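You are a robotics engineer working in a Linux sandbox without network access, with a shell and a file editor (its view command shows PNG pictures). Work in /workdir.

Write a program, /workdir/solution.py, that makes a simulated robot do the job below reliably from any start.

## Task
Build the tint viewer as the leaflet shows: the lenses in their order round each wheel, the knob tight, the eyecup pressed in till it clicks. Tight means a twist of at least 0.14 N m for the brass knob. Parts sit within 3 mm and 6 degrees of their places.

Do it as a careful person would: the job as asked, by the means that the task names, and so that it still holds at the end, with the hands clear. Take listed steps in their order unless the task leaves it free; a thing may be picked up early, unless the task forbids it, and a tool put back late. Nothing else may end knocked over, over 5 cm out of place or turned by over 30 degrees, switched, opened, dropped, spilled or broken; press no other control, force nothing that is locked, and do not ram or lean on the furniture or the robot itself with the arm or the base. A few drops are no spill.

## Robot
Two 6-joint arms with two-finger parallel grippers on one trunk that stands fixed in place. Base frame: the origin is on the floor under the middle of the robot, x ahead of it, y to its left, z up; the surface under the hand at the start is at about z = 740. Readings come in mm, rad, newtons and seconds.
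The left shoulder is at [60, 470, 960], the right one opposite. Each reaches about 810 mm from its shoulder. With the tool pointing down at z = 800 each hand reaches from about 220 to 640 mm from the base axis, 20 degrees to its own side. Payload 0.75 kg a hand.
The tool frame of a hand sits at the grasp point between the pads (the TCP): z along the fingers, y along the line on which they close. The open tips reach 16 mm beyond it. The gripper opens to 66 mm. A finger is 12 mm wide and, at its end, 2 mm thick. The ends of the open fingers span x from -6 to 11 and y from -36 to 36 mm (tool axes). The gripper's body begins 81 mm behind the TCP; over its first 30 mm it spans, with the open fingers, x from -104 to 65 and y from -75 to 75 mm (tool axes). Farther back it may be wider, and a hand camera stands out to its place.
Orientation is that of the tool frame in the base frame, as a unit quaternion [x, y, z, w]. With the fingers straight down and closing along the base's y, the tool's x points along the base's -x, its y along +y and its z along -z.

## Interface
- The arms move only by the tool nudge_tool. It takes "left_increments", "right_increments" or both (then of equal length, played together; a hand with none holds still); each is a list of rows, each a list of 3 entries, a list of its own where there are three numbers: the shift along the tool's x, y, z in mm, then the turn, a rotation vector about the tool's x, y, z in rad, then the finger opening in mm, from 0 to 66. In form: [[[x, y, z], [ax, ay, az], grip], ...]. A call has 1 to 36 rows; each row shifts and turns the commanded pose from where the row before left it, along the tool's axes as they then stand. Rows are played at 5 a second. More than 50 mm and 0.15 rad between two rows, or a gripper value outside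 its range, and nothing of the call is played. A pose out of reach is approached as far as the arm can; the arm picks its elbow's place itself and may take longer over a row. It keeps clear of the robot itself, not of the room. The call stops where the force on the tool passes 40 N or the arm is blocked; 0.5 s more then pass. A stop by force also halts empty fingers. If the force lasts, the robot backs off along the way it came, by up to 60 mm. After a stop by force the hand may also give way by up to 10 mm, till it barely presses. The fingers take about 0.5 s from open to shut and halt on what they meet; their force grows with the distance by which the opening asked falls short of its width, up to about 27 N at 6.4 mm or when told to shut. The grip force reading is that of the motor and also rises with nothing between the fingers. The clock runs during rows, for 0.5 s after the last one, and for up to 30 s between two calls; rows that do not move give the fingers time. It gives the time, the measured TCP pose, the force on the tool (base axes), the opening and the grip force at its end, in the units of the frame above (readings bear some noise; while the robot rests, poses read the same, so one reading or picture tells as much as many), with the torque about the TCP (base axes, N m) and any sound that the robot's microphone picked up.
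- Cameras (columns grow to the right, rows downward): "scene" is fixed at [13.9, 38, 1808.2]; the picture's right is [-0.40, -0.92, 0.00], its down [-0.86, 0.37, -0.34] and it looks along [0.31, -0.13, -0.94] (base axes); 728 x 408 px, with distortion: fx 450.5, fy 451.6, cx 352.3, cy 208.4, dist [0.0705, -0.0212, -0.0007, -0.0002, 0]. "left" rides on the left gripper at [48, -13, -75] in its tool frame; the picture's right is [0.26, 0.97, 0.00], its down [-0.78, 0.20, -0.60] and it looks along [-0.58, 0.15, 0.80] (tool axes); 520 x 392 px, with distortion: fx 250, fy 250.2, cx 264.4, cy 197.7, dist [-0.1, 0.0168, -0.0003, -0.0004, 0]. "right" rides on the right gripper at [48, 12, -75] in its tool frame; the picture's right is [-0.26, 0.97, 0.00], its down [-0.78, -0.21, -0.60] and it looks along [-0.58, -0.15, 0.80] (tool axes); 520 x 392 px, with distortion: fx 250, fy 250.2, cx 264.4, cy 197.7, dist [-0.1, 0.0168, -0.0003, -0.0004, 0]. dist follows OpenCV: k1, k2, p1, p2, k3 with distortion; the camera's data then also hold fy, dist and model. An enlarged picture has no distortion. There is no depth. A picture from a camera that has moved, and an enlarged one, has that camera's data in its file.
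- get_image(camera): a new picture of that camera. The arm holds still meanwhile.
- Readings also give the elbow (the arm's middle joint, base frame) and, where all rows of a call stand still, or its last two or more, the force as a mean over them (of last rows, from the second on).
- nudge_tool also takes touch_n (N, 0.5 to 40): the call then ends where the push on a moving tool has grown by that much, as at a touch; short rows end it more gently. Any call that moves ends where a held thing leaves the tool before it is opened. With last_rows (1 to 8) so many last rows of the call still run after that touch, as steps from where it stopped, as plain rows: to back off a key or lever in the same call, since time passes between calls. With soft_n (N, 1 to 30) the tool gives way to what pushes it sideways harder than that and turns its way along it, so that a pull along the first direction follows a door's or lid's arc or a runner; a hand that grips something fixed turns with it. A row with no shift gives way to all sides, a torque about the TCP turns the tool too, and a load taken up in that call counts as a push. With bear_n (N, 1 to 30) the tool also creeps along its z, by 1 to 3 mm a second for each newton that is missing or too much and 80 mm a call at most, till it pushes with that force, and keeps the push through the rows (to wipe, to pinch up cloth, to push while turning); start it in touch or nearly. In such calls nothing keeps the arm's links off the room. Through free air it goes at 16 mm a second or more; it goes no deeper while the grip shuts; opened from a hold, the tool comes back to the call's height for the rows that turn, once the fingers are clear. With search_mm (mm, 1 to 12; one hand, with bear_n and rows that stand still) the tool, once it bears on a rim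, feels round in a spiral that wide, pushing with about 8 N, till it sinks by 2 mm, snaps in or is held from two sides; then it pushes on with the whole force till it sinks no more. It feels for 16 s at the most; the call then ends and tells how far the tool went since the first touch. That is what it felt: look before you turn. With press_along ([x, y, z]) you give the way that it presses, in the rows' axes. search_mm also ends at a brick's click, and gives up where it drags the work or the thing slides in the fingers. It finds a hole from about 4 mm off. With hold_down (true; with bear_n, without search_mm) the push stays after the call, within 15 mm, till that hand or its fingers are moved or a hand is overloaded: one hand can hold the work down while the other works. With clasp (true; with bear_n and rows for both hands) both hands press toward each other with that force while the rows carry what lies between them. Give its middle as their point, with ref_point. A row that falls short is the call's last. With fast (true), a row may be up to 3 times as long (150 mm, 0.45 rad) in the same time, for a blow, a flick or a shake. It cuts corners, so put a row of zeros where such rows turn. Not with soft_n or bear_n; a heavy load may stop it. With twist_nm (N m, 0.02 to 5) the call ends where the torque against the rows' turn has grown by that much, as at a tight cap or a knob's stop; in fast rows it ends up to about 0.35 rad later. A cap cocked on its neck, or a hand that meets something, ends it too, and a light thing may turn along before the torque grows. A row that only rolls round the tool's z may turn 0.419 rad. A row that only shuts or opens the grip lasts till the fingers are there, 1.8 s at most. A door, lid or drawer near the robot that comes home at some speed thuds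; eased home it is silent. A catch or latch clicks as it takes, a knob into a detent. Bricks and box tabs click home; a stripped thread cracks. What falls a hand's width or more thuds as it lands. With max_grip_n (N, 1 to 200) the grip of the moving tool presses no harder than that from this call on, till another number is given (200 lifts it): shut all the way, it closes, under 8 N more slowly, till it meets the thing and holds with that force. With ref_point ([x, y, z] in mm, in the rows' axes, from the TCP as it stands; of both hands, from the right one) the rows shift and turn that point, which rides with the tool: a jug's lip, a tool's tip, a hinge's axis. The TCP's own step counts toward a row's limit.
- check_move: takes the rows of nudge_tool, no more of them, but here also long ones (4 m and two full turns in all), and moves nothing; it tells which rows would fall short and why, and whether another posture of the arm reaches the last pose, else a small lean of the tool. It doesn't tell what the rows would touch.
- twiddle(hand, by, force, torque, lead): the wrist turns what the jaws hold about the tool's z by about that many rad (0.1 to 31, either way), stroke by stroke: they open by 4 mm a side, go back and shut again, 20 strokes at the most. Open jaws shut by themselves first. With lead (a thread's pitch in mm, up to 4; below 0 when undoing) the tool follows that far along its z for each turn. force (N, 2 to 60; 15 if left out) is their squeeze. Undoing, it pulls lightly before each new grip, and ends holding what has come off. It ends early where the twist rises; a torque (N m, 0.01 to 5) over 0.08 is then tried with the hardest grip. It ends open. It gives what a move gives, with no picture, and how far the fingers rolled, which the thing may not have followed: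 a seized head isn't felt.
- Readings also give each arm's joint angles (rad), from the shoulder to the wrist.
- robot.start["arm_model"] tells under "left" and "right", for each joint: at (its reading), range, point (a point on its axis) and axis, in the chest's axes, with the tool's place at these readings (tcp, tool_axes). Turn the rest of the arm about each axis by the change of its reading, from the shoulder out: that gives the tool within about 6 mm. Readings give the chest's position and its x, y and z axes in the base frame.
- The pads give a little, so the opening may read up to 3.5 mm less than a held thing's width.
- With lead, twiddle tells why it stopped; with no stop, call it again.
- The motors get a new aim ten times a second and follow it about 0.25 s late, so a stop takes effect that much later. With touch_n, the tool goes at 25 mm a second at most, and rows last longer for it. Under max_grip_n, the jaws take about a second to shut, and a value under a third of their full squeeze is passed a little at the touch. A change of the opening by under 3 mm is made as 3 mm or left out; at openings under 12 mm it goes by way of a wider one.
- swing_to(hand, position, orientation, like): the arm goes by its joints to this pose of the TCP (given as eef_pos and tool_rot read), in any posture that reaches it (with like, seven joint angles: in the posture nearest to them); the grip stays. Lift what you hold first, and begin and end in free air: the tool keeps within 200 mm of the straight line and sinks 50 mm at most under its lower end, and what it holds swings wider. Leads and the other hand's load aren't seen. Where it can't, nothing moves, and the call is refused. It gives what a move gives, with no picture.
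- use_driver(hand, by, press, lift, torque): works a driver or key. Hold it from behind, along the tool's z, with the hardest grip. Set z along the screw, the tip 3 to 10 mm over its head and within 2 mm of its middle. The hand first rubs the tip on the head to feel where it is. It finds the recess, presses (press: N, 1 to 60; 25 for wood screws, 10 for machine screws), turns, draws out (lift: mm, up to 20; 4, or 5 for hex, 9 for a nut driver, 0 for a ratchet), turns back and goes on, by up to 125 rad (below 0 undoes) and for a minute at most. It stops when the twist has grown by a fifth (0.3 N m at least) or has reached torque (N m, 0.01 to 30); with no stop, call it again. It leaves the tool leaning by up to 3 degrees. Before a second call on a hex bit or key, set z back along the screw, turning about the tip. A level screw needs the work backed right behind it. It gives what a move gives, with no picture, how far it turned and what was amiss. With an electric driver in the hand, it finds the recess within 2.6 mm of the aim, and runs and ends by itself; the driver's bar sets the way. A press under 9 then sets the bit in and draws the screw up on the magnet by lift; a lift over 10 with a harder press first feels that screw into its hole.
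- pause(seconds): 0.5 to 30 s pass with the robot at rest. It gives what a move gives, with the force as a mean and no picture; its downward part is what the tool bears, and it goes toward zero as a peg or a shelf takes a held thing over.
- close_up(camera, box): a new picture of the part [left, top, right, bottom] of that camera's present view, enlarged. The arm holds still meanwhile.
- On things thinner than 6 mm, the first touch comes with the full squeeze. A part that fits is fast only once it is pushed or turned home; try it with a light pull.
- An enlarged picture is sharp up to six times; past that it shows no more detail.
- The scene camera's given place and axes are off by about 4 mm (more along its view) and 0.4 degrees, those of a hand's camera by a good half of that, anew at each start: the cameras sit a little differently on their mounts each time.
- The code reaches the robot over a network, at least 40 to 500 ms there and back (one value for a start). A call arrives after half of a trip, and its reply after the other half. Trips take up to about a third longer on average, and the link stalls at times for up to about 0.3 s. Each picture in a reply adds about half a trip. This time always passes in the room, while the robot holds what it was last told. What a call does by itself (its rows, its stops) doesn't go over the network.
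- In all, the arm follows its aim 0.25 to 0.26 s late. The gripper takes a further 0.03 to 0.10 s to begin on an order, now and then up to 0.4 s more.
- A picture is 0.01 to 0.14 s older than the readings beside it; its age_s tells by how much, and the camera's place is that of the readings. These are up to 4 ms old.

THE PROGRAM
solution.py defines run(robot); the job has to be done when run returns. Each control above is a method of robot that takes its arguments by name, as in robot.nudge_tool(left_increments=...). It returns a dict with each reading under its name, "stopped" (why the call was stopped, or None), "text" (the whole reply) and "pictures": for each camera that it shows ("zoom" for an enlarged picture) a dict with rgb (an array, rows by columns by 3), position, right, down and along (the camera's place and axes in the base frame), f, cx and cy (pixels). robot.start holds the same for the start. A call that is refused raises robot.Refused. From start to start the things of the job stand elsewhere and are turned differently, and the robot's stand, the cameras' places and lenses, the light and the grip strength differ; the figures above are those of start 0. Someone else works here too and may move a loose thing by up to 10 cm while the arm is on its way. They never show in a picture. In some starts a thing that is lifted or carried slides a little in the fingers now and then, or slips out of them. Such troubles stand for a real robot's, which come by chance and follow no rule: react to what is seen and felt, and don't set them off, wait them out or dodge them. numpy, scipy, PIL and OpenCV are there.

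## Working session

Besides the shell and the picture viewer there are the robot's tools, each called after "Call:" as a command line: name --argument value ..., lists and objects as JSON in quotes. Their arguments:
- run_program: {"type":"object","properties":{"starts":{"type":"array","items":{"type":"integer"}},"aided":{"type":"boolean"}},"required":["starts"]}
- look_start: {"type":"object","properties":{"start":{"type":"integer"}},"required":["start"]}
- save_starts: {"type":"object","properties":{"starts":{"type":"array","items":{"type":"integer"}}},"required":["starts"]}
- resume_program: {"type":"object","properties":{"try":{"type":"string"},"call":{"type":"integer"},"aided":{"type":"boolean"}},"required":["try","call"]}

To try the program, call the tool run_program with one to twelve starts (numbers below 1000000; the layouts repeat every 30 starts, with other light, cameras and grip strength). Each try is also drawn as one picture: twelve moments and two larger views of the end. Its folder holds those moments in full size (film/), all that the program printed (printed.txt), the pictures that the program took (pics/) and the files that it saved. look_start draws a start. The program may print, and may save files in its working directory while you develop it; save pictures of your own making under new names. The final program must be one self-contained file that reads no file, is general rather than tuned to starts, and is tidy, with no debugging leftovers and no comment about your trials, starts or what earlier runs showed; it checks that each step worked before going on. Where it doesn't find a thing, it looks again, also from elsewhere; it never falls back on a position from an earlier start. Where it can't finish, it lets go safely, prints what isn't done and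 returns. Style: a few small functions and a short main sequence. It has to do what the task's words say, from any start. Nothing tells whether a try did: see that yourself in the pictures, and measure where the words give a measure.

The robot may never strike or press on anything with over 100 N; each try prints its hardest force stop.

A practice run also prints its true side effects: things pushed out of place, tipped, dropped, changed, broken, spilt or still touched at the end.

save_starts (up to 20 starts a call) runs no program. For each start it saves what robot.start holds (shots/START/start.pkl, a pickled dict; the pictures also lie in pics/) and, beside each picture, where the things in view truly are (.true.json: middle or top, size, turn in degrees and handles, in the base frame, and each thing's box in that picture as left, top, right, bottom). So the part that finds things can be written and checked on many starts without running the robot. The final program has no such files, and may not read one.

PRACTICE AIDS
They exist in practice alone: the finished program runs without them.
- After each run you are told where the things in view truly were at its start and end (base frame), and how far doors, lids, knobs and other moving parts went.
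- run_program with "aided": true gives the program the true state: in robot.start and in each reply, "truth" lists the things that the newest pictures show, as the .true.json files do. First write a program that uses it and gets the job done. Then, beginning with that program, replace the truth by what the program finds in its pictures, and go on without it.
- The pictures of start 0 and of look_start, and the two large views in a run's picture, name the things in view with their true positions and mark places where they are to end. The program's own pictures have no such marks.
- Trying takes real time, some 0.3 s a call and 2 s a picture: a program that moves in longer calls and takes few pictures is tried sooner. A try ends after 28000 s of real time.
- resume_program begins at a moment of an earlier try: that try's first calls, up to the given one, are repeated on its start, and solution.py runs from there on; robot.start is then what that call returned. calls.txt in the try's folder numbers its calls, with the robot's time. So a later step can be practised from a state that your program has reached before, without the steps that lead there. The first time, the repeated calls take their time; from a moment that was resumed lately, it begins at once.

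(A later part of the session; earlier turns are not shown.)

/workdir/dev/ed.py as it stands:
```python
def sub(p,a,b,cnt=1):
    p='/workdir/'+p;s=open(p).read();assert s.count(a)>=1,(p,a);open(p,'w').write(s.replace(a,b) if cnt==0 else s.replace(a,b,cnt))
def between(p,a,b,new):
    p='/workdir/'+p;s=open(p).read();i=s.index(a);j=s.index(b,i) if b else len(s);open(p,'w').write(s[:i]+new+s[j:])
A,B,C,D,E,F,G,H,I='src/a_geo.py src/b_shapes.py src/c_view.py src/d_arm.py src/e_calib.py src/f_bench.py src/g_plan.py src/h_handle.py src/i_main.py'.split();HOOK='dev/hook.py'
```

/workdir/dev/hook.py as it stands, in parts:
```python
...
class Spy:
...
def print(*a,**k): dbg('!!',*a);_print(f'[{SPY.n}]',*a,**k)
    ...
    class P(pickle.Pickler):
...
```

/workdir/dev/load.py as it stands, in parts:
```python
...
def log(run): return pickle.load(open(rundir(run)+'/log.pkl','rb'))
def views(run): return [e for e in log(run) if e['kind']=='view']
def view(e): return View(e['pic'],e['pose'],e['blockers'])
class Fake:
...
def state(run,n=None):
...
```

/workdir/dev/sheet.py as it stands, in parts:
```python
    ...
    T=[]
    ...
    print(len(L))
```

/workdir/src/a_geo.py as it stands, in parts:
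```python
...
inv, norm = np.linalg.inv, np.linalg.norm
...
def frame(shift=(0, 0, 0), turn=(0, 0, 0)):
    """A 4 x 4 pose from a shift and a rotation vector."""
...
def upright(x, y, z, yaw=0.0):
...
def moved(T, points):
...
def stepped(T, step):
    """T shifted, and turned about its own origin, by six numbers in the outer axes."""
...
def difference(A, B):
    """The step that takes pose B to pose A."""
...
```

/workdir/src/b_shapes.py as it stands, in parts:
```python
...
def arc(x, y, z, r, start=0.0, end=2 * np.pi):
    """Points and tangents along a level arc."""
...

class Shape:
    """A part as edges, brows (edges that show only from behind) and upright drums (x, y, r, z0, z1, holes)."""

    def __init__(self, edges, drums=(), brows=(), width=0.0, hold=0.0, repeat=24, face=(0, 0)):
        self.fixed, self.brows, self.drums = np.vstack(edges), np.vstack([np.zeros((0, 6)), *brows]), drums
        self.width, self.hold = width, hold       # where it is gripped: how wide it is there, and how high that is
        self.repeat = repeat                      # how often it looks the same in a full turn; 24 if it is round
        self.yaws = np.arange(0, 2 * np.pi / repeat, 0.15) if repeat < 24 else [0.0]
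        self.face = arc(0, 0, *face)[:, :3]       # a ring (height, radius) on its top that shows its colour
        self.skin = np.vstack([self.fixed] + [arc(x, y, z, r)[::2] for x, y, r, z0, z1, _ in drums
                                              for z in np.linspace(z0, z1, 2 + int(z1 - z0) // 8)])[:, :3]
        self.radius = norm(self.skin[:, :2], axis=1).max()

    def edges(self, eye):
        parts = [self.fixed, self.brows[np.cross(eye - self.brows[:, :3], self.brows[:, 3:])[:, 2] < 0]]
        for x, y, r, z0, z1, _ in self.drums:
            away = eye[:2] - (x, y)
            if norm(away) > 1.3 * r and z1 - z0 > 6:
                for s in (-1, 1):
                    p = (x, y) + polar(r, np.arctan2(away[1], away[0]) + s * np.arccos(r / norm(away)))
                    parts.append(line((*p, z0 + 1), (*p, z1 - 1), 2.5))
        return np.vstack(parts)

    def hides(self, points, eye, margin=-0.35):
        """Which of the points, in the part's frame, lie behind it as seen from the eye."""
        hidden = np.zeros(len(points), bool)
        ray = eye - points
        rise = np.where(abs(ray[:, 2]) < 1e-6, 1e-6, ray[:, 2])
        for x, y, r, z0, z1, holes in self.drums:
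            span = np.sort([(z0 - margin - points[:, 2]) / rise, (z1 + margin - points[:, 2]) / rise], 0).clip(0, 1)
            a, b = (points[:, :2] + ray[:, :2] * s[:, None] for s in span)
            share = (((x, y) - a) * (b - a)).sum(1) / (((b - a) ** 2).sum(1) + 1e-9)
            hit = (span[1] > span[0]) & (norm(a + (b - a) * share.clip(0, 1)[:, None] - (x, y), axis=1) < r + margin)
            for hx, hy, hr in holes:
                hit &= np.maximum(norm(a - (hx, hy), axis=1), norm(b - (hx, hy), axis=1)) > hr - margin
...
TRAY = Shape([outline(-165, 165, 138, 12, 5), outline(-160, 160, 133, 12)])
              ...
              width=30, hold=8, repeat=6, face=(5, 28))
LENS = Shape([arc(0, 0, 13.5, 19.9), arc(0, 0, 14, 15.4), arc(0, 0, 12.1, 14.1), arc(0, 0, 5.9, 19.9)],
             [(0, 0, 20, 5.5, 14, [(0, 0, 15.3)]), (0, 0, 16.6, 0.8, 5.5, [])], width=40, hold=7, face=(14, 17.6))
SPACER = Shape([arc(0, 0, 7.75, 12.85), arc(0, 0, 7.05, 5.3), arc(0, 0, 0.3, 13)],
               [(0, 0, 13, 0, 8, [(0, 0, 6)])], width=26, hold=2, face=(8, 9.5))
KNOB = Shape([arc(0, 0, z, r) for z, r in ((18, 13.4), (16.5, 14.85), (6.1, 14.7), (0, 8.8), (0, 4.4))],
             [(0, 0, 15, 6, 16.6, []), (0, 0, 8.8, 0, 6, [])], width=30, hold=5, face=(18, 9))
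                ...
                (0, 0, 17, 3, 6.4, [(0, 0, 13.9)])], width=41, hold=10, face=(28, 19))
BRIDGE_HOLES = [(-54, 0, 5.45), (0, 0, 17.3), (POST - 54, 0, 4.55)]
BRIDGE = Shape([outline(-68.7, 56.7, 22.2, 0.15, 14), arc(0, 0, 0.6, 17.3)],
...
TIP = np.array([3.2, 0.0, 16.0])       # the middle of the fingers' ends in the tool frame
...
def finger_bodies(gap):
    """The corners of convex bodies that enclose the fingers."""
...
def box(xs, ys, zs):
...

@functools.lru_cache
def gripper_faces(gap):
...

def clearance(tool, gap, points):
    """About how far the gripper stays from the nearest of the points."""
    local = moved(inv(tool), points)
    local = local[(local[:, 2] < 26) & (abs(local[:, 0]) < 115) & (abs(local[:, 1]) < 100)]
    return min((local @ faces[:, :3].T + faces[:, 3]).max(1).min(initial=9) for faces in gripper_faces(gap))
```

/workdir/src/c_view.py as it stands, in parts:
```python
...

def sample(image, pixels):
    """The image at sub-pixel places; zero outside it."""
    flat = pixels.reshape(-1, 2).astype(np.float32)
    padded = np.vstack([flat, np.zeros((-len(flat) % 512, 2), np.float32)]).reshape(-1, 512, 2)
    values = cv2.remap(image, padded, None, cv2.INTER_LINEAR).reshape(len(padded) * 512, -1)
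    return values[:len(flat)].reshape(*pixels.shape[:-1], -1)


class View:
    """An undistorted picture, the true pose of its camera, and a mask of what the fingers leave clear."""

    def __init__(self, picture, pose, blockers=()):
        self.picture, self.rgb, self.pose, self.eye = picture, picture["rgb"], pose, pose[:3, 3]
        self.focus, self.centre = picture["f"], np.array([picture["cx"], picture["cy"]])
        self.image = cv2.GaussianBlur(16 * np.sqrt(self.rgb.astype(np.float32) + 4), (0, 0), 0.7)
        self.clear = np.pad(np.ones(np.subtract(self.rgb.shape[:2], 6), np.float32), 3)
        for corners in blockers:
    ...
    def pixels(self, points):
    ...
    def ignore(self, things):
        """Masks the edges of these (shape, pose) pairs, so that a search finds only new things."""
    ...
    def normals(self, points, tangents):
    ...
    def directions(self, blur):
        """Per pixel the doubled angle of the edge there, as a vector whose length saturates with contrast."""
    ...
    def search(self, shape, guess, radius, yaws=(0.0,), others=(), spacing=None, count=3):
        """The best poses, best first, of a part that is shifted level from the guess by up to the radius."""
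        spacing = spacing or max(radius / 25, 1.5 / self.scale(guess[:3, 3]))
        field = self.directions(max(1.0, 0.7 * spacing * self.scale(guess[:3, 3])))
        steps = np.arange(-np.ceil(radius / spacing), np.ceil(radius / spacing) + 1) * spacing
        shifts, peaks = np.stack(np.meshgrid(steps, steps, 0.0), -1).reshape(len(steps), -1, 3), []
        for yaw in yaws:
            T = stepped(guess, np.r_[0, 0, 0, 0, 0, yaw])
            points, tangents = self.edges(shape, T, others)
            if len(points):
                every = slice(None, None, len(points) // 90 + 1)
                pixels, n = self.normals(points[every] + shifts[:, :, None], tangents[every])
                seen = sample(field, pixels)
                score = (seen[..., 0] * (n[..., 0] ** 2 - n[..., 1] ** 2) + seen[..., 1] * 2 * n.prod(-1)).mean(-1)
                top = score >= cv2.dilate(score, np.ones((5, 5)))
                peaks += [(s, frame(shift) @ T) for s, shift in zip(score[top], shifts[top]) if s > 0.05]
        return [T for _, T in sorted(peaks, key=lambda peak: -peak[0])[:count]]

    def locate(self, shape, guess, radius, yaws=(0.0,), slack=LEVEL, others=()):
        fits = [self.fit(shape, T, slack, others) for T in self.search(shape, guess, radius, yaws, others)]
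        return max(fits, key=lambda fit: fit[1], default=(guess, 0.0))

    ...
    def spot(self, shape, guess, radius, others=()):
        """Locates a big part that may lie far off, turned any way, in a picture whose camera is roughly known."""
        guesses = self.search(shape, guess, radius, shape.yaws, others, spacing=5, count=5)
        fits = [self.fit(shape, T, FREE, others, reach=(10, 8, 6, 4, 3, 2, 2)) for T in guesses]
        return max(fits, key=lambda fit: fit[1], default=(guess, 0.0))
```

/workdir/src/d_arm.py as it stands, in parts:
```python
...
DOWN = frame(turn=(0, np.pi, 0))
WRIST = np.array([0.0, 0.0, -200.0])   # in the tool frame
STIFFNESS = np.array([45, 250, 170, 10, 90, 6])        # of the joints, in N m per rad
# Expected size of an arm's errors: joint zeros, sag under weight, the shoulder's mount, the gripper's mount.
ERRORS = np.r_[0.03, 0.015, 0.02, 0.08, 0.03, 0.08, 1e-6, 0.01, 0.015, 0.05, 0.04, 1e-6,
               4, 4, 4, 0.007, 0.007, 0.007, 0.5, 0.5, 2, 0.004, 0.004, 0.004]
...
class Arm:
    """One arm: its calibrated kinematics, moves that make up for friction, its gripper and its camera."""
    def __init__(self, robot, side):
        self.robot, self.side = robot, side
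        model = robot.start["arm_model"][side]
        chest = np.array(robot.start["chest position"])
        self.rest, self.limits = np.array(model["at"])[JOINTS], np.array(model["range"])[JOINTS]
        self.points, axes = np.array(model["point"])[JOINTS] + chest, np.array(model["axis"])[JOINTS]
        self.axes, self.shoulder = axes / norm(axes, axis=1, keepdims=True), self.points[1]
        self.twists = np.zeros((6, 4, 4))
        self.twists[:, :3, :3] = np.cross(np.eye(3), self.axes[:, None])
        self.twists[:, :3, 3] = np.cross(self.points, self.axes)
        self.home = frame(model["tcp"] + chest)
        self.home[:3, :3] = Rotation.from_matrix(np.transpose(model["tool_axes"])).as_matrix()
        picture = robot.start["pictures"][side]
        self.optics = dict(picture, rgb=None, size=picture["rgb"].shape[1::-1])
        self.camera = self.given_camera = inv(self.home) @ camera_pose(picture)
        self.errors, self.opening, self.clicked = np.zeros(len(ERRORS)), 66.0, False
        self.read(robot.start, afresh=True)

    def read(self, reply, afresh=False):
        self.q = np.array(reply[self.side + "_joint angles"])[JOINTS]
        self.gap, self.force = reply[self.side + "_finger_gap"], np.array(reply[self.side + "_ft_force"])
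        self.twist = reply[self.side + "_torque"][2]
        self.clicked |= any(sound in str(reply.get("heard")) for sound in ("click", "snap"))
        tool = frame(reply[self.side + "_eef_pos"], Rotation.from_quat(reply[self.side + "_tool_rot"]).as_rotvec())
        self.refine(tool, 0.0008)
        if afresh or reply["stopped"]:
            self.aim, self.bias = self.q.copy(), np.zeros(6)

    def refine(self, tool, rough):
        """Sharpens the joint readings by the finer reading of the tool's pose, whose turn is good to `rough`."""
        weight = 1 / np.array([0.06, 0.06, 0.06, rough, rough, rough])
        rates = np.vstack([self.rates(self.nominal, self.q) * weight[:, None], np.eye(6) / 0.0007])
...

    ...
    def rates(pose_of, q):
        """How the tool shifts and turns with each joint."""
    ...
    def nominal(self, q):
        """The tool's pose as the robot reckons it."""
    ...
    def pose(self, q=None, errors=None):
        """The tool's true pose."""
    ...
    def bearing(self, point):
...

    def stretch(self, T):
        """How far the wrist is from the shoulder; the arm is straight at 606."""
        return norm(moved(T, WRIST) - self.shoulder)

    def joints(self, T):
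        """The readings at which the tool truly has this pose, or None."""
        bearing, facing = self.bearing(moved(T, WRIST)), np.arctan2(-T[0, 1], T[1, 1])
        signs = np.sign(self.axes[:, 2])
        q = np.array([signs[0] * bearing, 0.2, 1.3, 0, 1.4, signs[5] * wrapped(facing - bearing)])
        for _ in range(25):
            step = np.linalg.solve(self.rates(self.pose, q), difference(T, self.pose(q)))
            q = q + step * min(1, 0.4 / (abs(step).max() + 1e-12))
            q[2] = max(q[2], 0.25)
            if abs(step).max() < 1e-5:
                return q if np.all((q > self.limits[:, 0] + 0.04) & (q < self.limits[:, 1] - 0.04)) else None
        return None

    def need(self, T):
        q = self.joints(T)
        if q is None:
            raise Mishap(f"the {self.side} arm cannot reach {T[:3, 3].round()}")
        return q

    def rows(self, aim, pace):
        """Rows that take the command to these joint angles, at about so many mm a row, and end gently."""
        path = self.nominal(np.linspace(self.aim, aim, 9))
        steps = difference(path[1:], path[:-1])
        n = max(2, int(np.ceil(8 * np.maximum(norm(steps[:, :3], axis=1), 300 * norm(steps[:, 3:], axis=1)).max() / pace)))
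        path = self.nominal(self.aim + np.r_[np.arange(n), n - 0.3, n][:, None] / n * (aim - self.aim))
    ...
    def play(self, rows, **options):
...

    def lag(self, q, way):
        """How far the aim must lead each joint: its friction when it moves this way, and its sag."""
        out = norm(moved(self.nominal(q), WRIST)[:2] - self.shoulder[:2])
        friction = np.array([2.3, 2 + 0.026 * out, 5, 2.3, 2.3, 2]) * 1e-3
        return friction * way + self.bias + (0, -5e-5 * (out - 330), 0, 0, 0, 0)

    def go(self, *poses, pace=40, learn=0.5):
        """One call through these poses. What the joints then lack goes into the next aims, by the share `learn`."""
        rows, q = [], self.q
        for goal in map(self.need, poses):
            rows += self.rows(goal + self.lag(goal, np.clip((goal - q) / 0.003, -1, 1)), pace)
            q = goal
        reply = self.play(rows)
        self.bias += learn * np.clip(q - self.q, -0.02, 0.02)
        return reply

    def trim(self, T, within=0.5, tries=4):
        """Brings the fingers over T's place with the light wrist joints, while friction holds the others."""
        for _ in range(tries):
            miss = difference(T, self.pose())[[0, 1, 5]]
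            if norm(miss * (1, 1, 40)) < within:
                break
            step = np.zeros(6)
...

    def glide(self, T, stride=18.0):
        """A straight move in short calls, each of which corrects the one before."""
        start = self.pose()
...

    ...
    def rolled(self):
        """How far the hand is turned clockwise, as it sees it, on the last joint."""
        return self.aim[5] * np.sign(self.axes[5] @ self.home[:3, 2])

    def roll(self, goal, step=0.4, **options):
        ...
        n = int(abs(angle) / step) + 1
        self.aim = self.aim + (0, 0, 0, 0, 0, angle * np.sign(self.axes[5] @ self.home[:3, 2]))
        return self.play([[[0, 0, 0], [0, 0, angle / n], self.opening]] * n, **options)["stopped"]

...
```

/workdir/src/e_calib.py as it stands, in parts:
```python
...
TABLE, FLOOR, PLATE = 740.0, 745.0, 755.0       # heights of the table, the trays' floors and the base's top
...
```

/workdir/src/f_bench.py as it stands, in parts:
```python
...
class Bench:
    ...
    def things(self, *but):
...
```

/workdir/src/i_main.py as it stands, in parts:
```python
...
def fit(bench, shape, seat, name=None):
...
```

```bash
cd /workdir && cat > /tmp/d.py <<'EOF'
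exec(open('/workdir/dev/load.py').read())
for run in ('027_start1','027_start13','027_start18'):
  L=log(run);st=L[0]['start']
  for side in ('left','right'):
    a=Arm(Fake(st),side);P=[e for e in L if e['kind']=='play' and e['side']==side][1:]
    lag=np.array([e['aim']-e['q'] for e in P])[1:]*1000;dq=np.diff([e['q'] for e in P],axis=0)*1000;da=np.diff([e['aim'] for e in P],axis=0)*1000
    out=np.array([norm(moved(a.nominal(e['q']),WRIST)[:2]-a.shoulder[:2]) for e in P])[1:]
    print(run,side)
    for j in range(6):
        m=abs(dq[:,j])>2
        if m.sum()<8: continue
        s=np.sign(dq[m,j]);o=(out[m]-450)/100
        X=np.c_[s*0+1,o,s,s*o];c=np.linalg.lstsq(X,lag[m,j],rcond=None)[0]
        print('  j',j,m.sum(),'mid %.1f %+.1f/100mm  friction %.1f %+.1f/100mm'%tuple(c),'rms %.1f'%np.std(lag[m,j]-X@c))
    if run=='027_start1' and side=='left':
        for k in range(0,30): print(int(out[k]),da[k].round(),dq[k].round(),lag[k].round())
EOF
python3 /tmp/d.py
```

```text
027_start1 left
  j 0 19 mid -0.1 +1.8/100mm  friction 1.4 +0.1/100mm rms 2.2
  j 1 50 mid -18.8 -5.0/100mm  friction 14.9 +3.3/100mm rms 2.7
  j 2 54 mid -7.6 -0.9/100mm  friction 6.6 -0.3/100mm rms 3.8
  j 3 32 mid 0.8 -2.2/100mm  friction 1.1 +1.2/100mm rms 2.5
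  j 4 60 mid -1.2 +0.1/100mm  friction 1.5 -0.2/100mm rms 4.1
  j 5 35 mid -1.7 +2.7/100mm  friction 1.1 +0.8/100mm rms 3.9
454 [ -2.  19.  32.   2. -42.   1.] [ -0.  17.  16.   0. -44.   0.] [ 1. -3. -2.  1.  0.  4.]
453 [  0. -15.   6.  -0. -16.   0.] [ -0.  -1.   4.  -0. -11.  -0.] [  1. -17.   0.   1.  -5.   5.]
454 [  0.  32.  10.  -0. -16.   1.] [  0.  17.  13.  -0. -23.  -1.] [ 1. -3. -3.  1.  2.  6.]
455 [ -0. -51. -33.   1.  51.  -1.] [  1. -18. -27.  -1.  55.   2.] [  1. -35.  -9.   3.  -2.   2.]
369 [-442. -257.  393.   55. -298. -696.] [-436. -264.  377.   52. -295. -688.] [ -5. -29.   7.   6.  -5.  -6.]
367 [  0.  49.  21.   1. -47.  -2.] [ -4.  21.  30.   6. -55. -10.] [-0. -1. -2.  1.  3.  2.]
367 [  3.   0.   5.  -2. -19.   3.] [ 3.  6.  0. -3. -5.  4.] [  1.  -6.   3.   3. -11.   1.]
367 [ -2.  22.  11.   3. -19.  -4.] [  1.  19.  11.  -1. -27.   1.] [-3. -4.  2.  7. -3. -4.]
367 [ -1. -54. -32.  -2.  58.   4.] [ -0. -30. -16.   1.  53.   9.] [ -4. -28. -14.   4.   2.  -9.]
431 [-301.  187. -291.  -50.  142.  199.] [-303.  166. -292.  -45.  145.  186.] [ -2.  -7. -13.  -1.  -1.   4.]
431 [  3.  21.  31.   3. -47.   1.] [ -0.  19.  17.   3. -43.   3.] [ 1. -5.  2. -0. -5.  1.]
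429 [  0. -17.   8.  -2. -17.  -2.] [  0.  -0.  14.  -3. -23.   2.] [  0. -22.  -4.   1.   1.  -3.]
430 [ -0.  36.  -0.   2. -17.  -1.] [  0.  16.   3.  -2. -22.   1.] [-0. -2. -7.  5.  7. -4.]
431 [ -0. -52. -24.   1.  53.  -1.] [  1. -19. -20.   3.  59.   0.] [ -1. -35. -12.   3.  -0.  -6.]
399 [ 606. -107.  131.   17.  101. -116.] [ 604. -117.  122.   19.   98. -117.] [  0. -24.  -4.   2.   3.  -5.]
399 [ -4.  48.  22.  -3. -49.  -0.] [  0.  26.  20.  -2. -47.  -1.] [-4. -2. -2.  1.  0. -4.]
399 [ -0.  -8.   5.   2. -18.   0.] [ -0.   2.   2.  -0. -16.  -2.] [ -4. -13.   1.   3.  -2.  -2.]
398 [  0.  28.  11.   0. -18.   1.] [ -0.  16.  15.   0. -21.   6.] [-4. -0. -4.  3.  1. -6.]
400 [  0. -53. -33.  -0.  55.  -1.] [ -0. -21. -27.   1.  61.  -4.] [ -3. -32.  -9.   2.  -5.  -4.]
358 [-313. -138.  174.   13.   -1. -240.] [-312. -141.  161.    8.   -5. -232.] [ -4. -29.   4.   7.  -0. -11.]
357 [  1.  49.  22.   1. -48.  -1.] [ -4.  27.  23.   9. -45. -12.] [ 1. -7.  4. -1. -4.  0.]
356 [  3. -11.   8.  -4. -19.   3.] [  2.   1.   6.  -5. -17.   6.] [  2. -19.   6.  -1.  -6.  -3.]
355 [ -1.  34.   8.   4. -19.  -4.] [  0.  14.  15.  -0. -23.  -1.] [ 0.  1. -1.  3. -2. -6.]
356 [ -0. -54. -33.  -1.  59.   1.] [  2. -27. -21.  -3.  58.   5.] [ -2. -26. -13.   4.  -1. -10.]
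497 [ -69.  440. -696.  -94.  225.  930.] [ -72.  412. -684.  -87.  218.  915.] [  0.   2. -26.  -2.   6.   6.]
498 [  4.  16.  34.  -0. -45.   3.] [  2.  20.  12.  -2. -37.   9.] [ 2. -2. -4. -0. -1. -0.]
498 [ -2. -17.   4.   1. -16.  -1.] [ -0.  -0.   2.   1. -11.   2.] [  1. -19.  -2.  -0.  -6.  -3.]
498 [  0.  31.  14.  -1. -16.   1.] [  0.  14.  19.  -0. -26.   2.] [ 1. -1. -7. -1.  4. -5.]
499 [ -0. -50. -35.   3.  49.  -5.] [  0. -14. -31.  -1.  57.  -8.] [  0. -37. -11.   2.  -3.  -2.]
546 [ 320.  207. -352.  114.  143. -916.] [ 317.  177. -350.  114.  138. -916.] [  3.  -7. -13.   3.   2.  -1.]
027_start1 right
  j 0 13 mid 0.0 +0.7/100mm  friction 2.7 -0.4/100mm rms 1.2
  j 1 49 mid -18.2 -4.9/100mm  friction 13.5 +1.7/100mm rms 4.6
  j 2 55 mid -9.4 -2.6/100mm  friction 4.8 -0.0/100mm rms 4.8
  j 3 37 mid 0.5 -1.5/100mm  friction 0.3 -0.0/100mm rms 2.4
  j 4 59 mid -0.6 +0.8/100mm  friction 2.2 -0.2/100mm rms 4.3
  j 5 39 mid 0.2 +0.4/100mm  friction 1.1 -0.5/100mm rms 3.7
027_start13 left
  j 0 14 mid -1.0 +1.4/100mm  friction 1.9 -0.8/100mm rms 2.0
  j 1 45 mid -20.7 -6.4/100mm  friction 13.7 +2.5/100mm rms 3.7
  j 2 57 mid -4.2 +0.7/100mm  friction 5.7 +0.5/100mm rms 4.3
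  j 3 26 mid 0.0 -0.5/100mm  friction 1.2 -0.4/100mm rms 2.7
  j 4 60 mid -3.3 -0.1/100mm  friction 1.0 +1.4/100mm rms 3.8
  j 5 34 mid -1.2 +1.3/100mm  friction 1.5 -0.9/100mm rms 4.2
027_start13 right
  j 0 15 mid -0.1 +1.0/100mm  friction 2.2 -0.7/100mm rms 2.0
  j 1 49 mid -19.6 -3.8/100mm  friction 13.9 +2.7/100mm rms 4.1
  j 2 53 mid -8.1 -1.9/100mm  friction 4.3 -1.3/100mm rms 4.2
  j 3 29 mid 0.4 -0.7/100mm  friction 1.9 -0.1/100mm rms 2.2
  j 4 59 mid 0.5 +0.6/100mm  friction 2.4 -1.1/100mm rms 3.9
  j 5 37 mid -0.4 +0.8/100mm  friction 0.9 -0.0/100mm rms 3.2
027_start18 left
  j 0 19 mid 0.7 -1.3/100mm  friction 1.8 +0.6/100mm rms 2.2
  j 1 48 mid -19.2 -4.8/100mm  friction 14.5 +3.3/100mm rms 2.1
  j 2 54 mid -7.7 -0.2/100mm  friction 5.3 -1.2/100mm rms 3.4
  j 3 36 mid 0.3 -0.3/100mm  friction 0.2 -0.2/100mm rms 2.3
  j 4 60 mid -0.6 -0.3/100mm  friction 2.1 -0.9/100mm rms 4.0
  j 5 43 mid 1.6 -1.5/100mm  friction 0.4 +0.1/100mm rms 3.5
027_start18 right
  j 0 12 mid -0.9 +1.9/100mm  friction 1.5 +0.4/100mm rms 1.7
  j 1 49 mid -17.5 -3.7/100mm  friction 13.0 +2.2/100mm rms 4.3
  j 2 55 mid -9.3 -1.6/100mm  friction 6.5 -0.5/100mm rms 3.7
  j 3 36 mid 0.8 -0.3/100mm  friction 0.8 -0.2/100mm rms 1.9
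  j 4 60 mid 0.2 +0.5/100mm  friction 2.1 +0.1/100mm rms 3.5
  j 5 45 mid -2.1 +0.7/100mm  friction 0.7 +0.8/100mm rms 3.3
```

```bash
cd /workdir && cat > /tmp/d.py <<'EOF'
exec(open('/workdir/dev/load.py').read())
rows=[]
for run in ('027_start1','027_start13','027_start18'):
  L=log(run);st=L[0]['start']
  for side in ('left','right'):
    a=Arm(Fake(st),side);P=[e for e in L if e['kind']=='play' and e['side']==side][1:]
    R=[]
    for k in range(1,len(P)):
        e,p=P[k],P[k-1]
        out=norm(moved(a.nominal(e['q']),WRIST)[:2]-a.shoulder[:2])
        dq=e['q']-p['q'];lag=e['aim']-e['q']
        if abs(dq[1])<0.004 or abs(dq[2])<0.003: continue
        fr=np.array([2,2+0.026*out,5.5,1.2,1.8,1.2])*1e-3;mid=np.array([0,2.6-0.048*out,-8,0,-1,0])*1e-3
        r=lag-mid-fr*np.clip(dq/0.002,-1,1)
        J=a.rates(lambda q:a.nominal(q)@frame(TIP),e['q']);d=-J@r;b=a.bearing(e['pose'][:3,3])
        c,s=np.cos(b),np.sin(b)
        R.append([out,abs(dq).max(),np.sign(dq[1]),c*d[0]+s*d[1],-s*d[0]+c*d[1],d[2],*(d[3:]*1000)])
    R=np.array(R);rows.append(R)
    for name,m in (('down',(R[:,1]<.1)&(R[:,2]>0)),('up',(R[:,1]<.1)&(R[:,2]<0)),('long',R[:,1]>.1)):
        print(run,side,name,m.sum(),'mean',R[m,3:].mean(0).round(1),'sd',R[m,3:].std(0).round(1))
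EOF
python3 /tmp/d.py
```

```text
027_start1 left down 23 mean [ 1.1  0.1  1.2 -2.7 -4.6  0.3] sd [0.5 0.7 0.6 2.7 2.4 2.9]
027_start1 left up 12 mean [-0.2 -0.1 -0.3  2.6  0.3  1. ] sd [0.5 0.6 0.5 1.  1.7 2.6]
027_start1 left long 12 mean [ 0.4 -0.3  0.5  0.  -1.5  0.6] sd [1.5 0.9 1.  1.7 4.1 2.3]
027_start1 right down 22 mean [-0.1 -0.1  0.4  0.1 -1.1  1. ] sd [0.5 0.7 0.6 2.5 2.6 3.3]
027_start1 right up 12 mean [-0.3 -0.2  0.1  0.2  0.8  0.2] sd [0.5 0.5 0.8 1.7 2.2 3.1]
027_start1 right long 12 mean [-0.1 -0.3 -1.2 -1.6  0.4 -0.1] sd [1.2 0.7 3.7 3.5 7.  3.2]
027_start13 left down 18 mean [ 0.8 -0.3  0.5 -2.2 -2.4  0.5] sd [0.7 0.7 0.7 1.7 2.7 2.9]
027_start13 left up 11 mean [ 0.2 -0.4  0.1  1.6  1.4  0.7] sd [0.4 0.8 0.6 2.2 2.4 3.3]
027_start13 left long 12 mean [ 0.6 -0.7  0.2 -0.2  0.3  1.4] sd [1.  0.8 1.4 2.6 3.7 3.9]
027_start13 right down 20 mean [ 0.3 -0.3 -0.   0.5 -1.7 -1.3] sd [0.6 0.9 0.5 2.  2.1 1.8]
027_start13 right up 11 mean [ 0.5 -0.1 -0.7  0.   0.3 -1.7] sd [0.5 0.5 0.5 1.8 2.2 3.1]
027_start13 right long 11 mean [ 0.5 -0.3  0.6  1.1 -3.3 -0.6] sd [1.5 0.6 3.4 4.9 5.2 2.5]
027_start18 left down 22 mean [ 0.2  0.5  0.2 -1.2 -1.8 -0.5] sd [0.4 0.7 0.5 1.8 1.7 3.1]
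027_start18 left up 11 mean [ 0.5  0.5  0.2  0.1 -1.6 -0.5] sd [0.6 0.9 0.8 1.1 2.4 2.8]
027_start18 left long 12 mean [ 0.7  0.5  0.4 -0.6 -2.  -1.1] sd [1.  0.8 1.1 1.9 3.4 2.8]
027_start18 right down 21 mean [ 0.5  0.1  0.6  1.2 -3.  -1.5] sd [0.6 1.  0.5 1.8 1.8 3.3]
027_start18 right up 12 mean [-0.2  0.4 -0.1 -0.9 -0.  -0.6] sd [0.5 0.6 0.7 1.6 2.3 2.4]
027_start18 right long 10 mean [-0.1  0.2 -0.1  0.2 -2.3  0.3] sd [1.3 0.8 1.5 1.6 3.6 2.7]
```

```bash
cd /workdir && python3 dev/show.py 026_start18 | sed -n '17,60p' | cut -c1-150; python3 dev/show.py 026_start18 "c[40,80,87,93,99,104]" 3 0.85
```

```text
16 call 34 {'TRAY': 0.8}
17 call 37 {'TRAY': 0.7}
18 call 40 {'BRIDGE': 0.74, 'EYECUP': 0.39, 'LENS': 0.81, 'KNOB': 0.55, 'SPACER': 0.77}
19 call 42 {'BRIDGE': 0.87}
20 call 44 {'LENS': 0.9}
21 call 46 {'LENS': 0.94}
22 call 48 {'LENS': 0.96}
23 call 50 {'LENS': 0.94}
24 call 52 {'KNOB': 0.4}
25 call 54 {'KNOB': 0.44}
26 call 56 {'SPACER': 0.91}
27 call 59 {'EYECUP': 0.6, 'LENS': 0.71, 'KNOB': 0.72, 'SPACER': 0.78}
28 call 61 {'EYECUP': 0.98}
29 call 63 {'LENS': 0.93}
30 call 65 {'LENS': 0.94}
31 call 67 {'LENS': 0.94}
32 call 69 {'LENS': 0.95}
33 call 71 {'LENS': 0.94}
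34 call 73 {'LENS': 0.95}
35 call 75 {'KNOB': 0.91}
36 call 77 {'SPACER': 0.88}
37 call 80 {'LENS': 0.65, 'SPACER': 0.83}
38 call 82 {'LENS': 0.91}
39 call 84 {'SPACER': 0.94}
40 call 87 {'LENS': 0.39}
41 call 90 {'LENS': 0.58}
42 call 93 {'LENS': 0.49}
43 call 95 {'LENS': 0.34}
44 call 97 {'LENS': 0.43}
45 call 100 {'LENS': 0.41}
46 call 103 {'LENS': 0.45}
47 call 105 {'LENS': 0.46}
48 call 107 {'LENS': 0.38}
49
```

```bash
cd /workdir && python3 dev/show.py 026_start18 "[18,24,25,37,41,47]" 3 0.85 raw
```

```text
49
```

View /workdir/v/a.png

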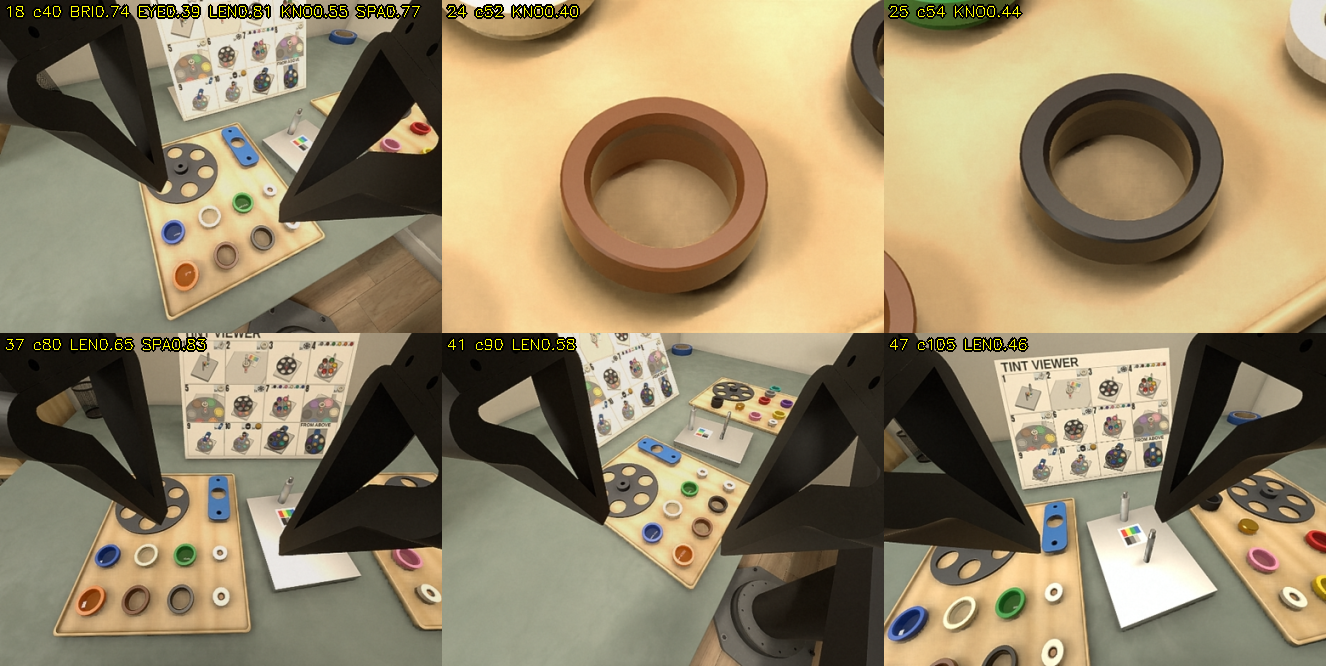

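```bash
cd /workdir && for r in runs/026_* runs/027_*; do echo $r $(stat -c '%y' $r/log.pkl $r/film.png | cut -c12-19); done
cat > /tmp/d.py <<'EOF'
exec(open('/workdir/dev/load.py').read())
import time
for run,idx in (('026_start18',[18,27,37,41]),('026_start13',[18])):
  V=views(run);b,_=state(run)
  for i in idx:
    e=V[i];v=view(e);v.ignore(b.things()+[(TRAY,T) for T in b.trays])
    axis=v.pose[:3,2];tipdir=TIP
    g=[f['guess'] for f in e['fits']][0]
    point=np.median([f['guess'][:2,3] for f in e['fits']],0)
    out=[]
    for T in v.search(LENS,upright(*point,FLOOR),240,spacing=4,count=12):
        P,t=v.edges(LENS,T);px,n=v.normals(P,t);s=sample(v.directions(1.5),px)
        sc=(s[:,0]*(n[:,0]**2-n[:,1]**2)+s[:,1]*2*n.prod(-1)).mean()
        T2,q=v.fit(LENS,T);out.append(f'{T[:2,3].round().astype(int)} {sc:.2f} q{q:.2f}')
    print(run,i,' | '.join(out))
EOF
python3 /tmp/d.py
```

```text
runs/026_start1 02:25:37 00:00:00
runs/026_start13 01:48:32 00:00:00
runs/026_start18 01:49:07 00:00:00
runs/027_start1 02:43:39 00:00:00
runs/027_start13 02:43:56 00:00:00
runs/027_start18 02:43:46 00:00:00
026_start18 18 [455 101] 0.84 q0.83 | [455 233] 0.86 q0.78 | [459 165] 0.80 q0.72 | [383 101] 0.77 q0.43 | [387 237] 0.78 q0.59 | [383 169] 0.72 q0.45 | [603  37] 0.66 q0.33 | [543  41] 0.49 q0.31 | [459  37] 0.41 q0.15 | [579 185] 0.37 q0.49 | [639  41] 0.33 q0.31 | [ 267 -123] 0.27 q0.27
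026_start18 27 [ 391 -448] 0.91 q0.69 | [ 511 -328] 0.83 q0.37 | [ 391 -356] 0.85 q0.67 | [ 459 -424] 0.85 q0.71 | [ 455 -552] 0.79 q0.57 | [ 603 -292] 0.70 q0.32 | [ 463 -492] 0.69 q0.71 | [ 451 -300] 0.67 q0.66 | [ 579 -300] 0.63 q0.29 | [ 391 -292] 0.49 q0.29 | [ 579 -440] 0.34 q0.61 | [ 547 -340] 0.24 q0.25
026_start18 37 [459  99] 0.89 q0.78 | [459 167] 0.88 q0.62 | [459 235] 0.82 q0.85 | [387 235] 0.82 q0.73 | [383  99] 0.76 q0.65 | [383 167] 0.73 q0.41 | [603  39] 0.67 q0.29 | [391  35] 0.60 q0.34 | [459  35] 0.54 q0.33 | [547  43] 0.46 q0.32 | [547  31] 0.47 q0.23 | [635  39] 0.32 q0.31
026_start18 41 [455 233] 0.86 q0.83 | [459  97] 0.82 q0.73 | [459 165] 0.81 q0.73 | [387  97] 0.77 q0.65 | [387 233] 0.71 q0.46 | [387 173] 0.68 q0.45 | [599  37] 0.57 q0.40 | [547  41] 0.44 q0.33 | [455  49] 0.38 q0.35 | [387  49] 0.37 q0.35 | [391  37] 0.36 q0.31 | [639  41] 0.33 q0.31
026_start13 18 [ 381 -197] 0.92 q0.68 | [ 409 -269] 0.91 q0.63 | [ 341 -337] 0.85 q0.75 | [ 509 -145] 0.76 q0.50 | [ 353 -397] 0.73 q0.57 | [ 321 -201] 0.77 q0.72 | [ 405 -325] 0.68 q0.37 | [ 417 -129] 0.52 q0.29 | [697 -65] 0.50 q0.28 | [ 529 -285] 0.35 q0.44 | [ 341 -141] 0.35 q0.34 | [ 689 -105] 0.29 q0.33
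```

```bash
cd /workdir; python3 dev/show.py 026_start1 "c[170,176,459,982,985,988]" 3 0.85
```

```text
203
```

View /workdir/v/a.png

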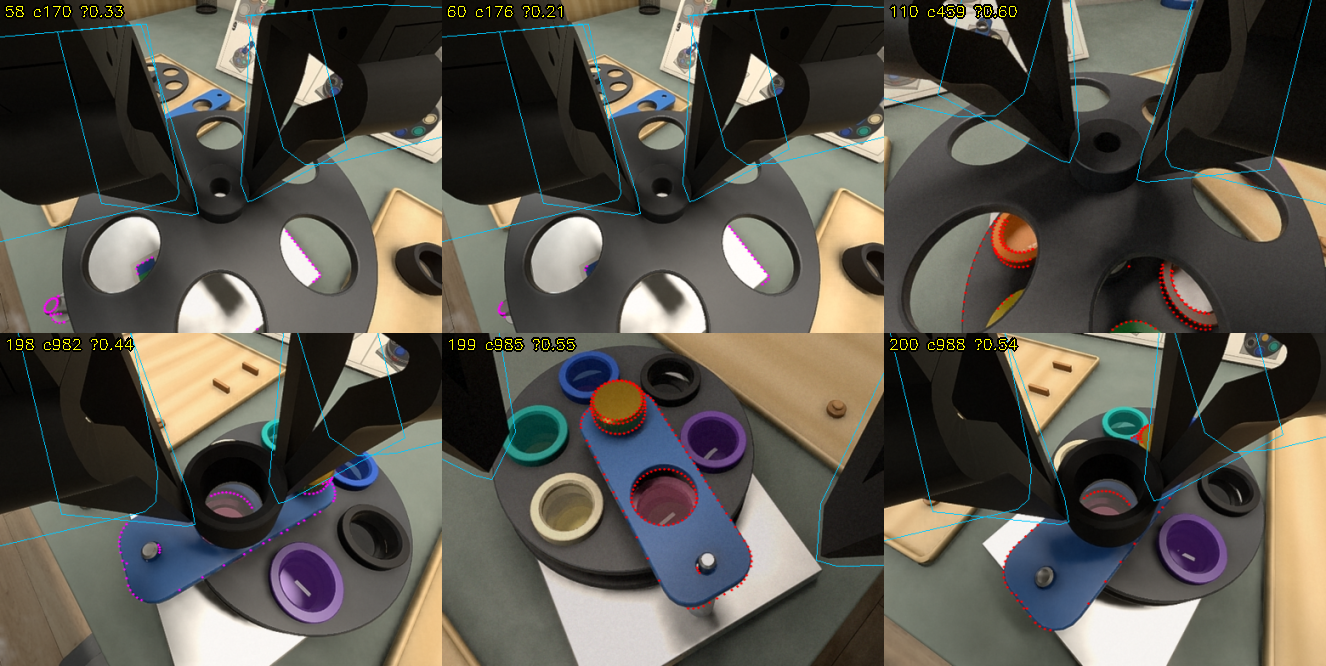

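```bash
cd /workdir && cp -r src /tmp/src_026 && cat > /tmp/e1.py <<'EOF'
exec(open('/workdir/dev/ed.py').read())
# ---------------- shapes
between(B,'class Shape:','    def edges(self, eye):','''class Shape:
    """A part as edges and upright drums (x, y, r, z0, z1, holes). Brows show only from behind, soles from below."""

    def __init__(self, edges, drums=(), brows=(), soles=(), width=0.0, hold=0.0, repeat=ROUND, face=(0, 0)):
        self.fixed, self.brows, self.soles = (np.vstack([np.zeros((0, 6)), *e]) for e in (edges, brows, soles))
        self.drums = drums
        self.width, self.hold = width, hold       # where it is gripped: how wide it is there, and how high that is
        self.repeat = repeat                      # how often it looks the same in a full turn
        self.face = arc(0, 0, *face)[:, :3]       # a ring (height, radius) on its top that shows its colour
        self.middle = np.array([0, 0, face[0] / 2])
        mantles = [arc(x, y, z, r)[::2] for x, y, r, z0, z1, _ in drums for z in np.linspace(z0, z1, 2 + int(z1 - z0) // 8)]
        self.skin = np.vstack([self.fixed, self.soles, *mantles])[:, :3]
        self.radius = norm(self.skin[:, :2], axis=1).max()
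        self.slants = np.arange(1 if repeat < ROUND else 9 if soles else 5) * np.pi / 8      # how it may lie after a fall

    def yaws(self, slant=0.0):
        """The headings at which it looks different."""
        if self.repeat < ROUND:
            return np.arange(0, 2 * np.pi / self.repeat, 0.15)
        return np.arange(0, 2 * np.pi, 0.35 / (np.sin(slant) + 0.01))

    def lying(self, point, slant):
        """Its pose when it lies tipped by the slant on a level surface, with its middle over the point."""
        T = frame(turn=(0, slant, 0)) @ frame(-self.middle)
        return frame(point - (0, 0, moved(T, self.skin)[:, 2].min())) @ T

''')
sub(B,"class Shape:","ROUND = 24                             # a round part counts as looking the same so often in a full turn\n\n\nclass Shape:")
sub(B,"        parts = [self.fixed, self.brows[np.cross(eye - self.brows[:, :3], self.brows[:, 3:])[:, 2] < 0]]\n",
"        parts = [self.fixed, self.brows[np.cross(eye - self.brows[:, :3], self.brows[:, 3:])[:, 2] < 0]]\n        parts += [self.soles] if eye[2] < 0 else []\n")
between(B,'LENS = Shape','SPACER = Shape','''LENS = Shape([arc(0, 0, 13.5, 19.9), arc(0, 0, 14, 15.4), arc(0, 0, 12.1, 14.1), arc(0, 0, 5.9, 19.9)],
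             [(0, 0, 20, 5.5, 14, [(0, 0, 15.3)]), (0, 0, 16.6, 0.8, 5.5, [])],
             soles=[arc(0, 0, 0, 16), arc(0, 0, 0, 14)], width=40, hold=7, face=(14, 17.6))
''')
between(B,'KNOB = Shape','BRIDGE_HOLES =','''KNOB = Shape([arc(0, 0, z, r) for z, r in ((18, 13.4), (16.5, 14.85), (6.1, 14.7), (0, 8.8))],
             [(0, 0, 15, 6, 16.6, []), (0, 0, 8.8, 0, 6, [])],
             soles=[arc(0, 0, 0, 4.4)], width=30, hold=5, face=(18, 9))
EYECUP = Shape([arc(0, 0, z, r) for z, r in ((27.6, 20.4), (28, 17.9), (24, 13.9), (6.4, 20.45), (3, 13.9))],
               [(0, 0, 20.45, 6.4, 24, [(0, 0, 13.9)]), (0, 0, 20.45, 24, 27.6, [(0, 0, 18)]),
                (0, 0, 17, 3, 6.4, [(0, 0, 13.9)])],
               soles=[arc(0, 0, 0, 16.5), arc(0, 0, 0, 13.9)], width=41, hold=10, face=(28, 19))
''')
between(B,'@functools.lru_cache','def clearance','''def gripper_bodies(gap):
    return finger_bodies(gap) + [box((-104, 65), (-75, 75), (-81, -200)), box((34, 62), (-27, 27), (-66, -81))]


@functools.lru_cache
def gripper_faces(gap):
    return [ConvexHull(body).equations for body in gripper_bodies(gap)]


''')
# ---------------- view
between(C,'def sample(','class View','''def sample(image, pixels):
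    """The image at sub-pixel places; zero outside it."""
    flat = pixels.reshape(-1, 2).astype(np.float32)
    padded = np.vstack([flat, np.zeros((512 - len(flat) % 512, 2), np.float32)]).reshape(-1, 512, 2)
    values = cv2.remap(image, padded, None, cv2.INTER_LINEAR).reshape(len(padded) * 512, -1)
    return values[:len(flat)].reshape(*pixels.shape[:-1], values.shape[1])


''')
sub(C,'"""The best poses, best first, of a part that is shifted level from the guess by up to the radius."""','"""The best (score, pose) pairs of a part that is shifted level from the guess by up to the radius."""')
sub(C,'''            T = stepped(guess, np.r_[0, 0, 0, 0, 0, yaw])
''','''            T = stepped(guess @ frame(shape.middle), np.r_[0, 0, 0, 0, 0, yaw]) @ frame(-shape.middle)
''')
sub(C,"        return [T for _, T in sorted(peaks, key=lambda peak: -peak[0])[:count]]","        return sorted(peaks, key=lambda peak: -peak[0])[:count]")
sub(C,"for T in self.search(shape, guess, radius, yaws, others)]","for _, T in self.search(shape, guess, radius, yaws, others)]")
sub(C,"self.search(shape, guess, radius, shape.yaws, others, spacing=5, count=5)","self.search(shape, guess, radius, shape.yaws(), others, spacing=5, count=5)")
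sub(C,"reach=(10, 8, 6, 4, 3, 2, 2)) for T in guesses]","reach=(10, 8, 6, 4, 3, 2, 2)) for _, T in guesses]")
# ---------------- arm
sub(D,"WRIST = np.array([0.0, 0.0, -200.0])   # in the tool frame\n","WRIST = np.array([0.0, 0.0, -200.0])   # in the tool frame\nSTRAIGHT = 606.0                       # from the shoulder to the wrist when the arm is stretched out\n")
sub(D,"        self.errors, self.opening, self.clicked = np.zeros(len(ERRORS)), 66.0, False\n        self.read(robot.start, afresh=True)\n",
"""        self.mirror = np.sign(self.axes[5] @ self.home[:3, 2])        # the two arms count their rolls opposite ways
        self.errors, self.opening, self.clicked = np.zeros(len(ERRORS)), 66.0, False
        self.read(robot.start)
        self.sync()
""")
between(D,'    def read(self','        self.q = np.array','    def read(self, reply):\n')
between(D,'        if afresh or reply','    def refine','''        if reply["stopped"]:
            self.aim, self.bias, self.synced = self.q.copy(), np.zeros(6), False

    def sync(self):
        """Rows are steps from a command that cannot be read; this sets it to a known one. Only in free air."""
        self.bias, self.synced = np.zeros(6), True
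        self.aim = self.q + self.lag(self.q, 0)
        T = self.nominal(self.aim)
        self.read(self.robot.swing_to(hand=self.side, position=T[:3, 3].tolist(), like=np.insert(self.aim, 2, 0).tolist(),
                                      orientation=Rotation.from_matrix(T[:3, :3]).as_quat().tolist()))

''')
between(D,'    def stretch(self','    def need(self','''    def stretch(self, T):
        """How far the wrist is from the shoulder, for a pose or an array of poses."""
        return norm(T[..., :3, :3] @ WRIST + T[..., :3, 3] - self.shoulder, axis=-1)

    def posture(self, T):
        """Roughly the joint readings for a pose, or for an array of poses."""
        x, y, z = np.moveaxis(T[..., :3, :3] @ WRIST + T[..., :3, 3] - self.shoulder, -1, 0)
        bend, q = np.arccos(np.minimum(self.stretch(T) / STRAIGHT, 1)), np.zeros((*x.shape, 6))
        q[..., 0] = np.sign(self.axes[0, 2]) * np.arctan2(y, x)
        q[..., 1], q[..., 2] = 1.39 - np.arctan2(z, np.hypot(x, y)) - bend, 0.195 + 2 * bend
        R = self.nominal(q)[..., :3, :3].swapaxes(-1, -2) @ T[..., :3, :3]
        q[..., 3] = self.mirror * np.arctan2(R[..., 1, 2], R[..., 0, 2])
        q[..., 4] = np.arccos(R[..., 2, 2].clip(-1, 1))
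        q[..., 5] = self.mirror * np.arctan2(R[..., 2, 1], -R[..., 2, 0])
        return q - self.errors[:6]

    def joints(self, T):
        """The readings at which the tool truly has this pose; None if it is out of reach or the wrist would lock."""
        q = self.posture(T)
        for _ in range(25):
            q[2] = max(q[2], 0.25)
            step = np.linalg.solve(self.rates(self.pose, q), difference(T, self.pose(q)))
            q = q + step * min(1, 0.4 / (abs(step).max() + 1e-12))
            if abs(step).max() < 1e-5:
                return q if q[4] > 0.15 and np.all((q > self.limits[:, 0] + 0.04) & (q < self.limits[:, 1] - 0.04)) else None
        return None

''')
between(D,'    def lag(self','    def glide(self','''    def lag(self, q, way):
        """How far the aim must lead each joint: its friction when it moves this way, and its sag."""
        out = norm(moved(self.nominal(q), WRIST)[:2] - self.shoulder[:2])
        friction, sag = np.array([[2, 2 + 0.026 * out, 5.5, 1.2, 1.8, 1.2], [0, 0.048 * out - 2.6, 8, 0, 1, 0]]) * 1e-3
        return friction * way - sag + self.bias

    def go(self, *poses, pace=40, learn=0.25):
        """One call through these poses. What the joints then lack goes into the next aims, by the share `learn`."""
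        rows, q = [], self.q
        for goal in [self.need(T) for T in poses]:
            rows += self.rows(goal + self.lag(goal, np.clip((goal - q) / 0.003, -1, 1)), pace)
            q = goal
        self.play(rows)
        self.bias += learn * np.clip(q - self.q, -0.012, 0.012)

    def settle(self, T, tries=3):
        """Aims at a pose again until the fingers are close to it."""
        for _ in range(tries):
            if norm(difference(T, self.pose()) * (1, 1, 0.5, 20, 20, 20)) > 1.3:
                self.go(T, pace=10)

''')
sub(D,"        return self.aim[5] * np.sign(self.axes[5] @ self.home[:3, 2])","        return self.aim[5] * self.mirror")
sub(D,"angle * np.sign(self.axes[5] @ self.home[:3, 2]))","angle * self.mirror)")
EOF
python3 /tmp/e1.py && cat > /tmp/d.py <<'EOF'
exec(open('/workdir/dev/load.py').read())
Arm.sync=lambda s:None
st=log('026_start1')[0]['start']
rng=np.random.default_rng(0)
for side in ('left','right'):
    a=Arm(Fake(st),side);print(side,a.mirror,a.limits.T)
    for k in range(4):
        q=np.array([rng.uniform(-1,1),rng.uniform(-.3,1),rng.uniform(.5,2.2),rng.uniform(-2,2),rng.uniform(.3,2),rng.uniform(-2.5,2.5)])
        T=a.pose(q);print(q,a.posture(T),a.joints(T))
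EOF
python3 /tmp/d.py
```

```text
left -1.0 [[-3.05 -1.82  0.03 -3.05 -1.83 -3.05]
 [ 3.05  1.22  3.11  3.05  2.2   3.05]]
[ 0.27  0.05  0.57 -1.93  1.68  2.06] [ 0.27  0.06  0.57 -1.93  1.69  2.08] [ 0.27  0.05  0.57 -1.93  1.68  2.06]
[ 0.21  0.65  1.42  1.74  1.69 -2.49] [ 0.21  0.66  1.42  1.74  1.69 -2.49] [ 0.21  0.65  1.42  1.74  1.69 -2.49]
[ 0.71 -0.26  1.74 -1.3   1.77  0.21] [ 0.72 -0.25  1.74 -1.3   1.77  0.21] [ 0.71 -0.26  1.74 -1.3   1.77  0.21]
[-0.4   0.25  0.55 -1.5   1.44  0.74] [-0.4   0.26  0.55 -1.51  1.44  0.75] [-0.4   0.25  0.55 -1.5   1.44  0.74]
right 1.0 [[-3.05 -1.82  0.03 -3.05 -1.83 -3.05]
 [ 3.05  1.22  3.11  3.05  2.2   3.05]]
[0.23 0.2  2.2  1.92 1.47 0.75] [0.23 0.2  2.19 1.92 1.46 0.75] [0.23 0.2  2.2  1.92 1.47 0.75]
[ 0.38  0.21  0.73  0.89  1.19 -0.95] [ 0.38  0.22  0.73  0.89  1.19 -0.96] [ 0.38  0.21  0.73  0.89  1.19 -0.95]
[-0.03  0.86  2.09 -0.57  1.27 -0.89] [-0.03  0.86  2.09 -0.57  1.27 -0.89] [-0.03  0.86  2.09 -0.57  1.27 -0.89]
[0.19 0.14 1.17 1.56 0.69 0.62] [0.19 0.15 1.17 1.57 0.69 0.6 ] [0.19 0.14 1.17 1.56 0.69 0.62]
```

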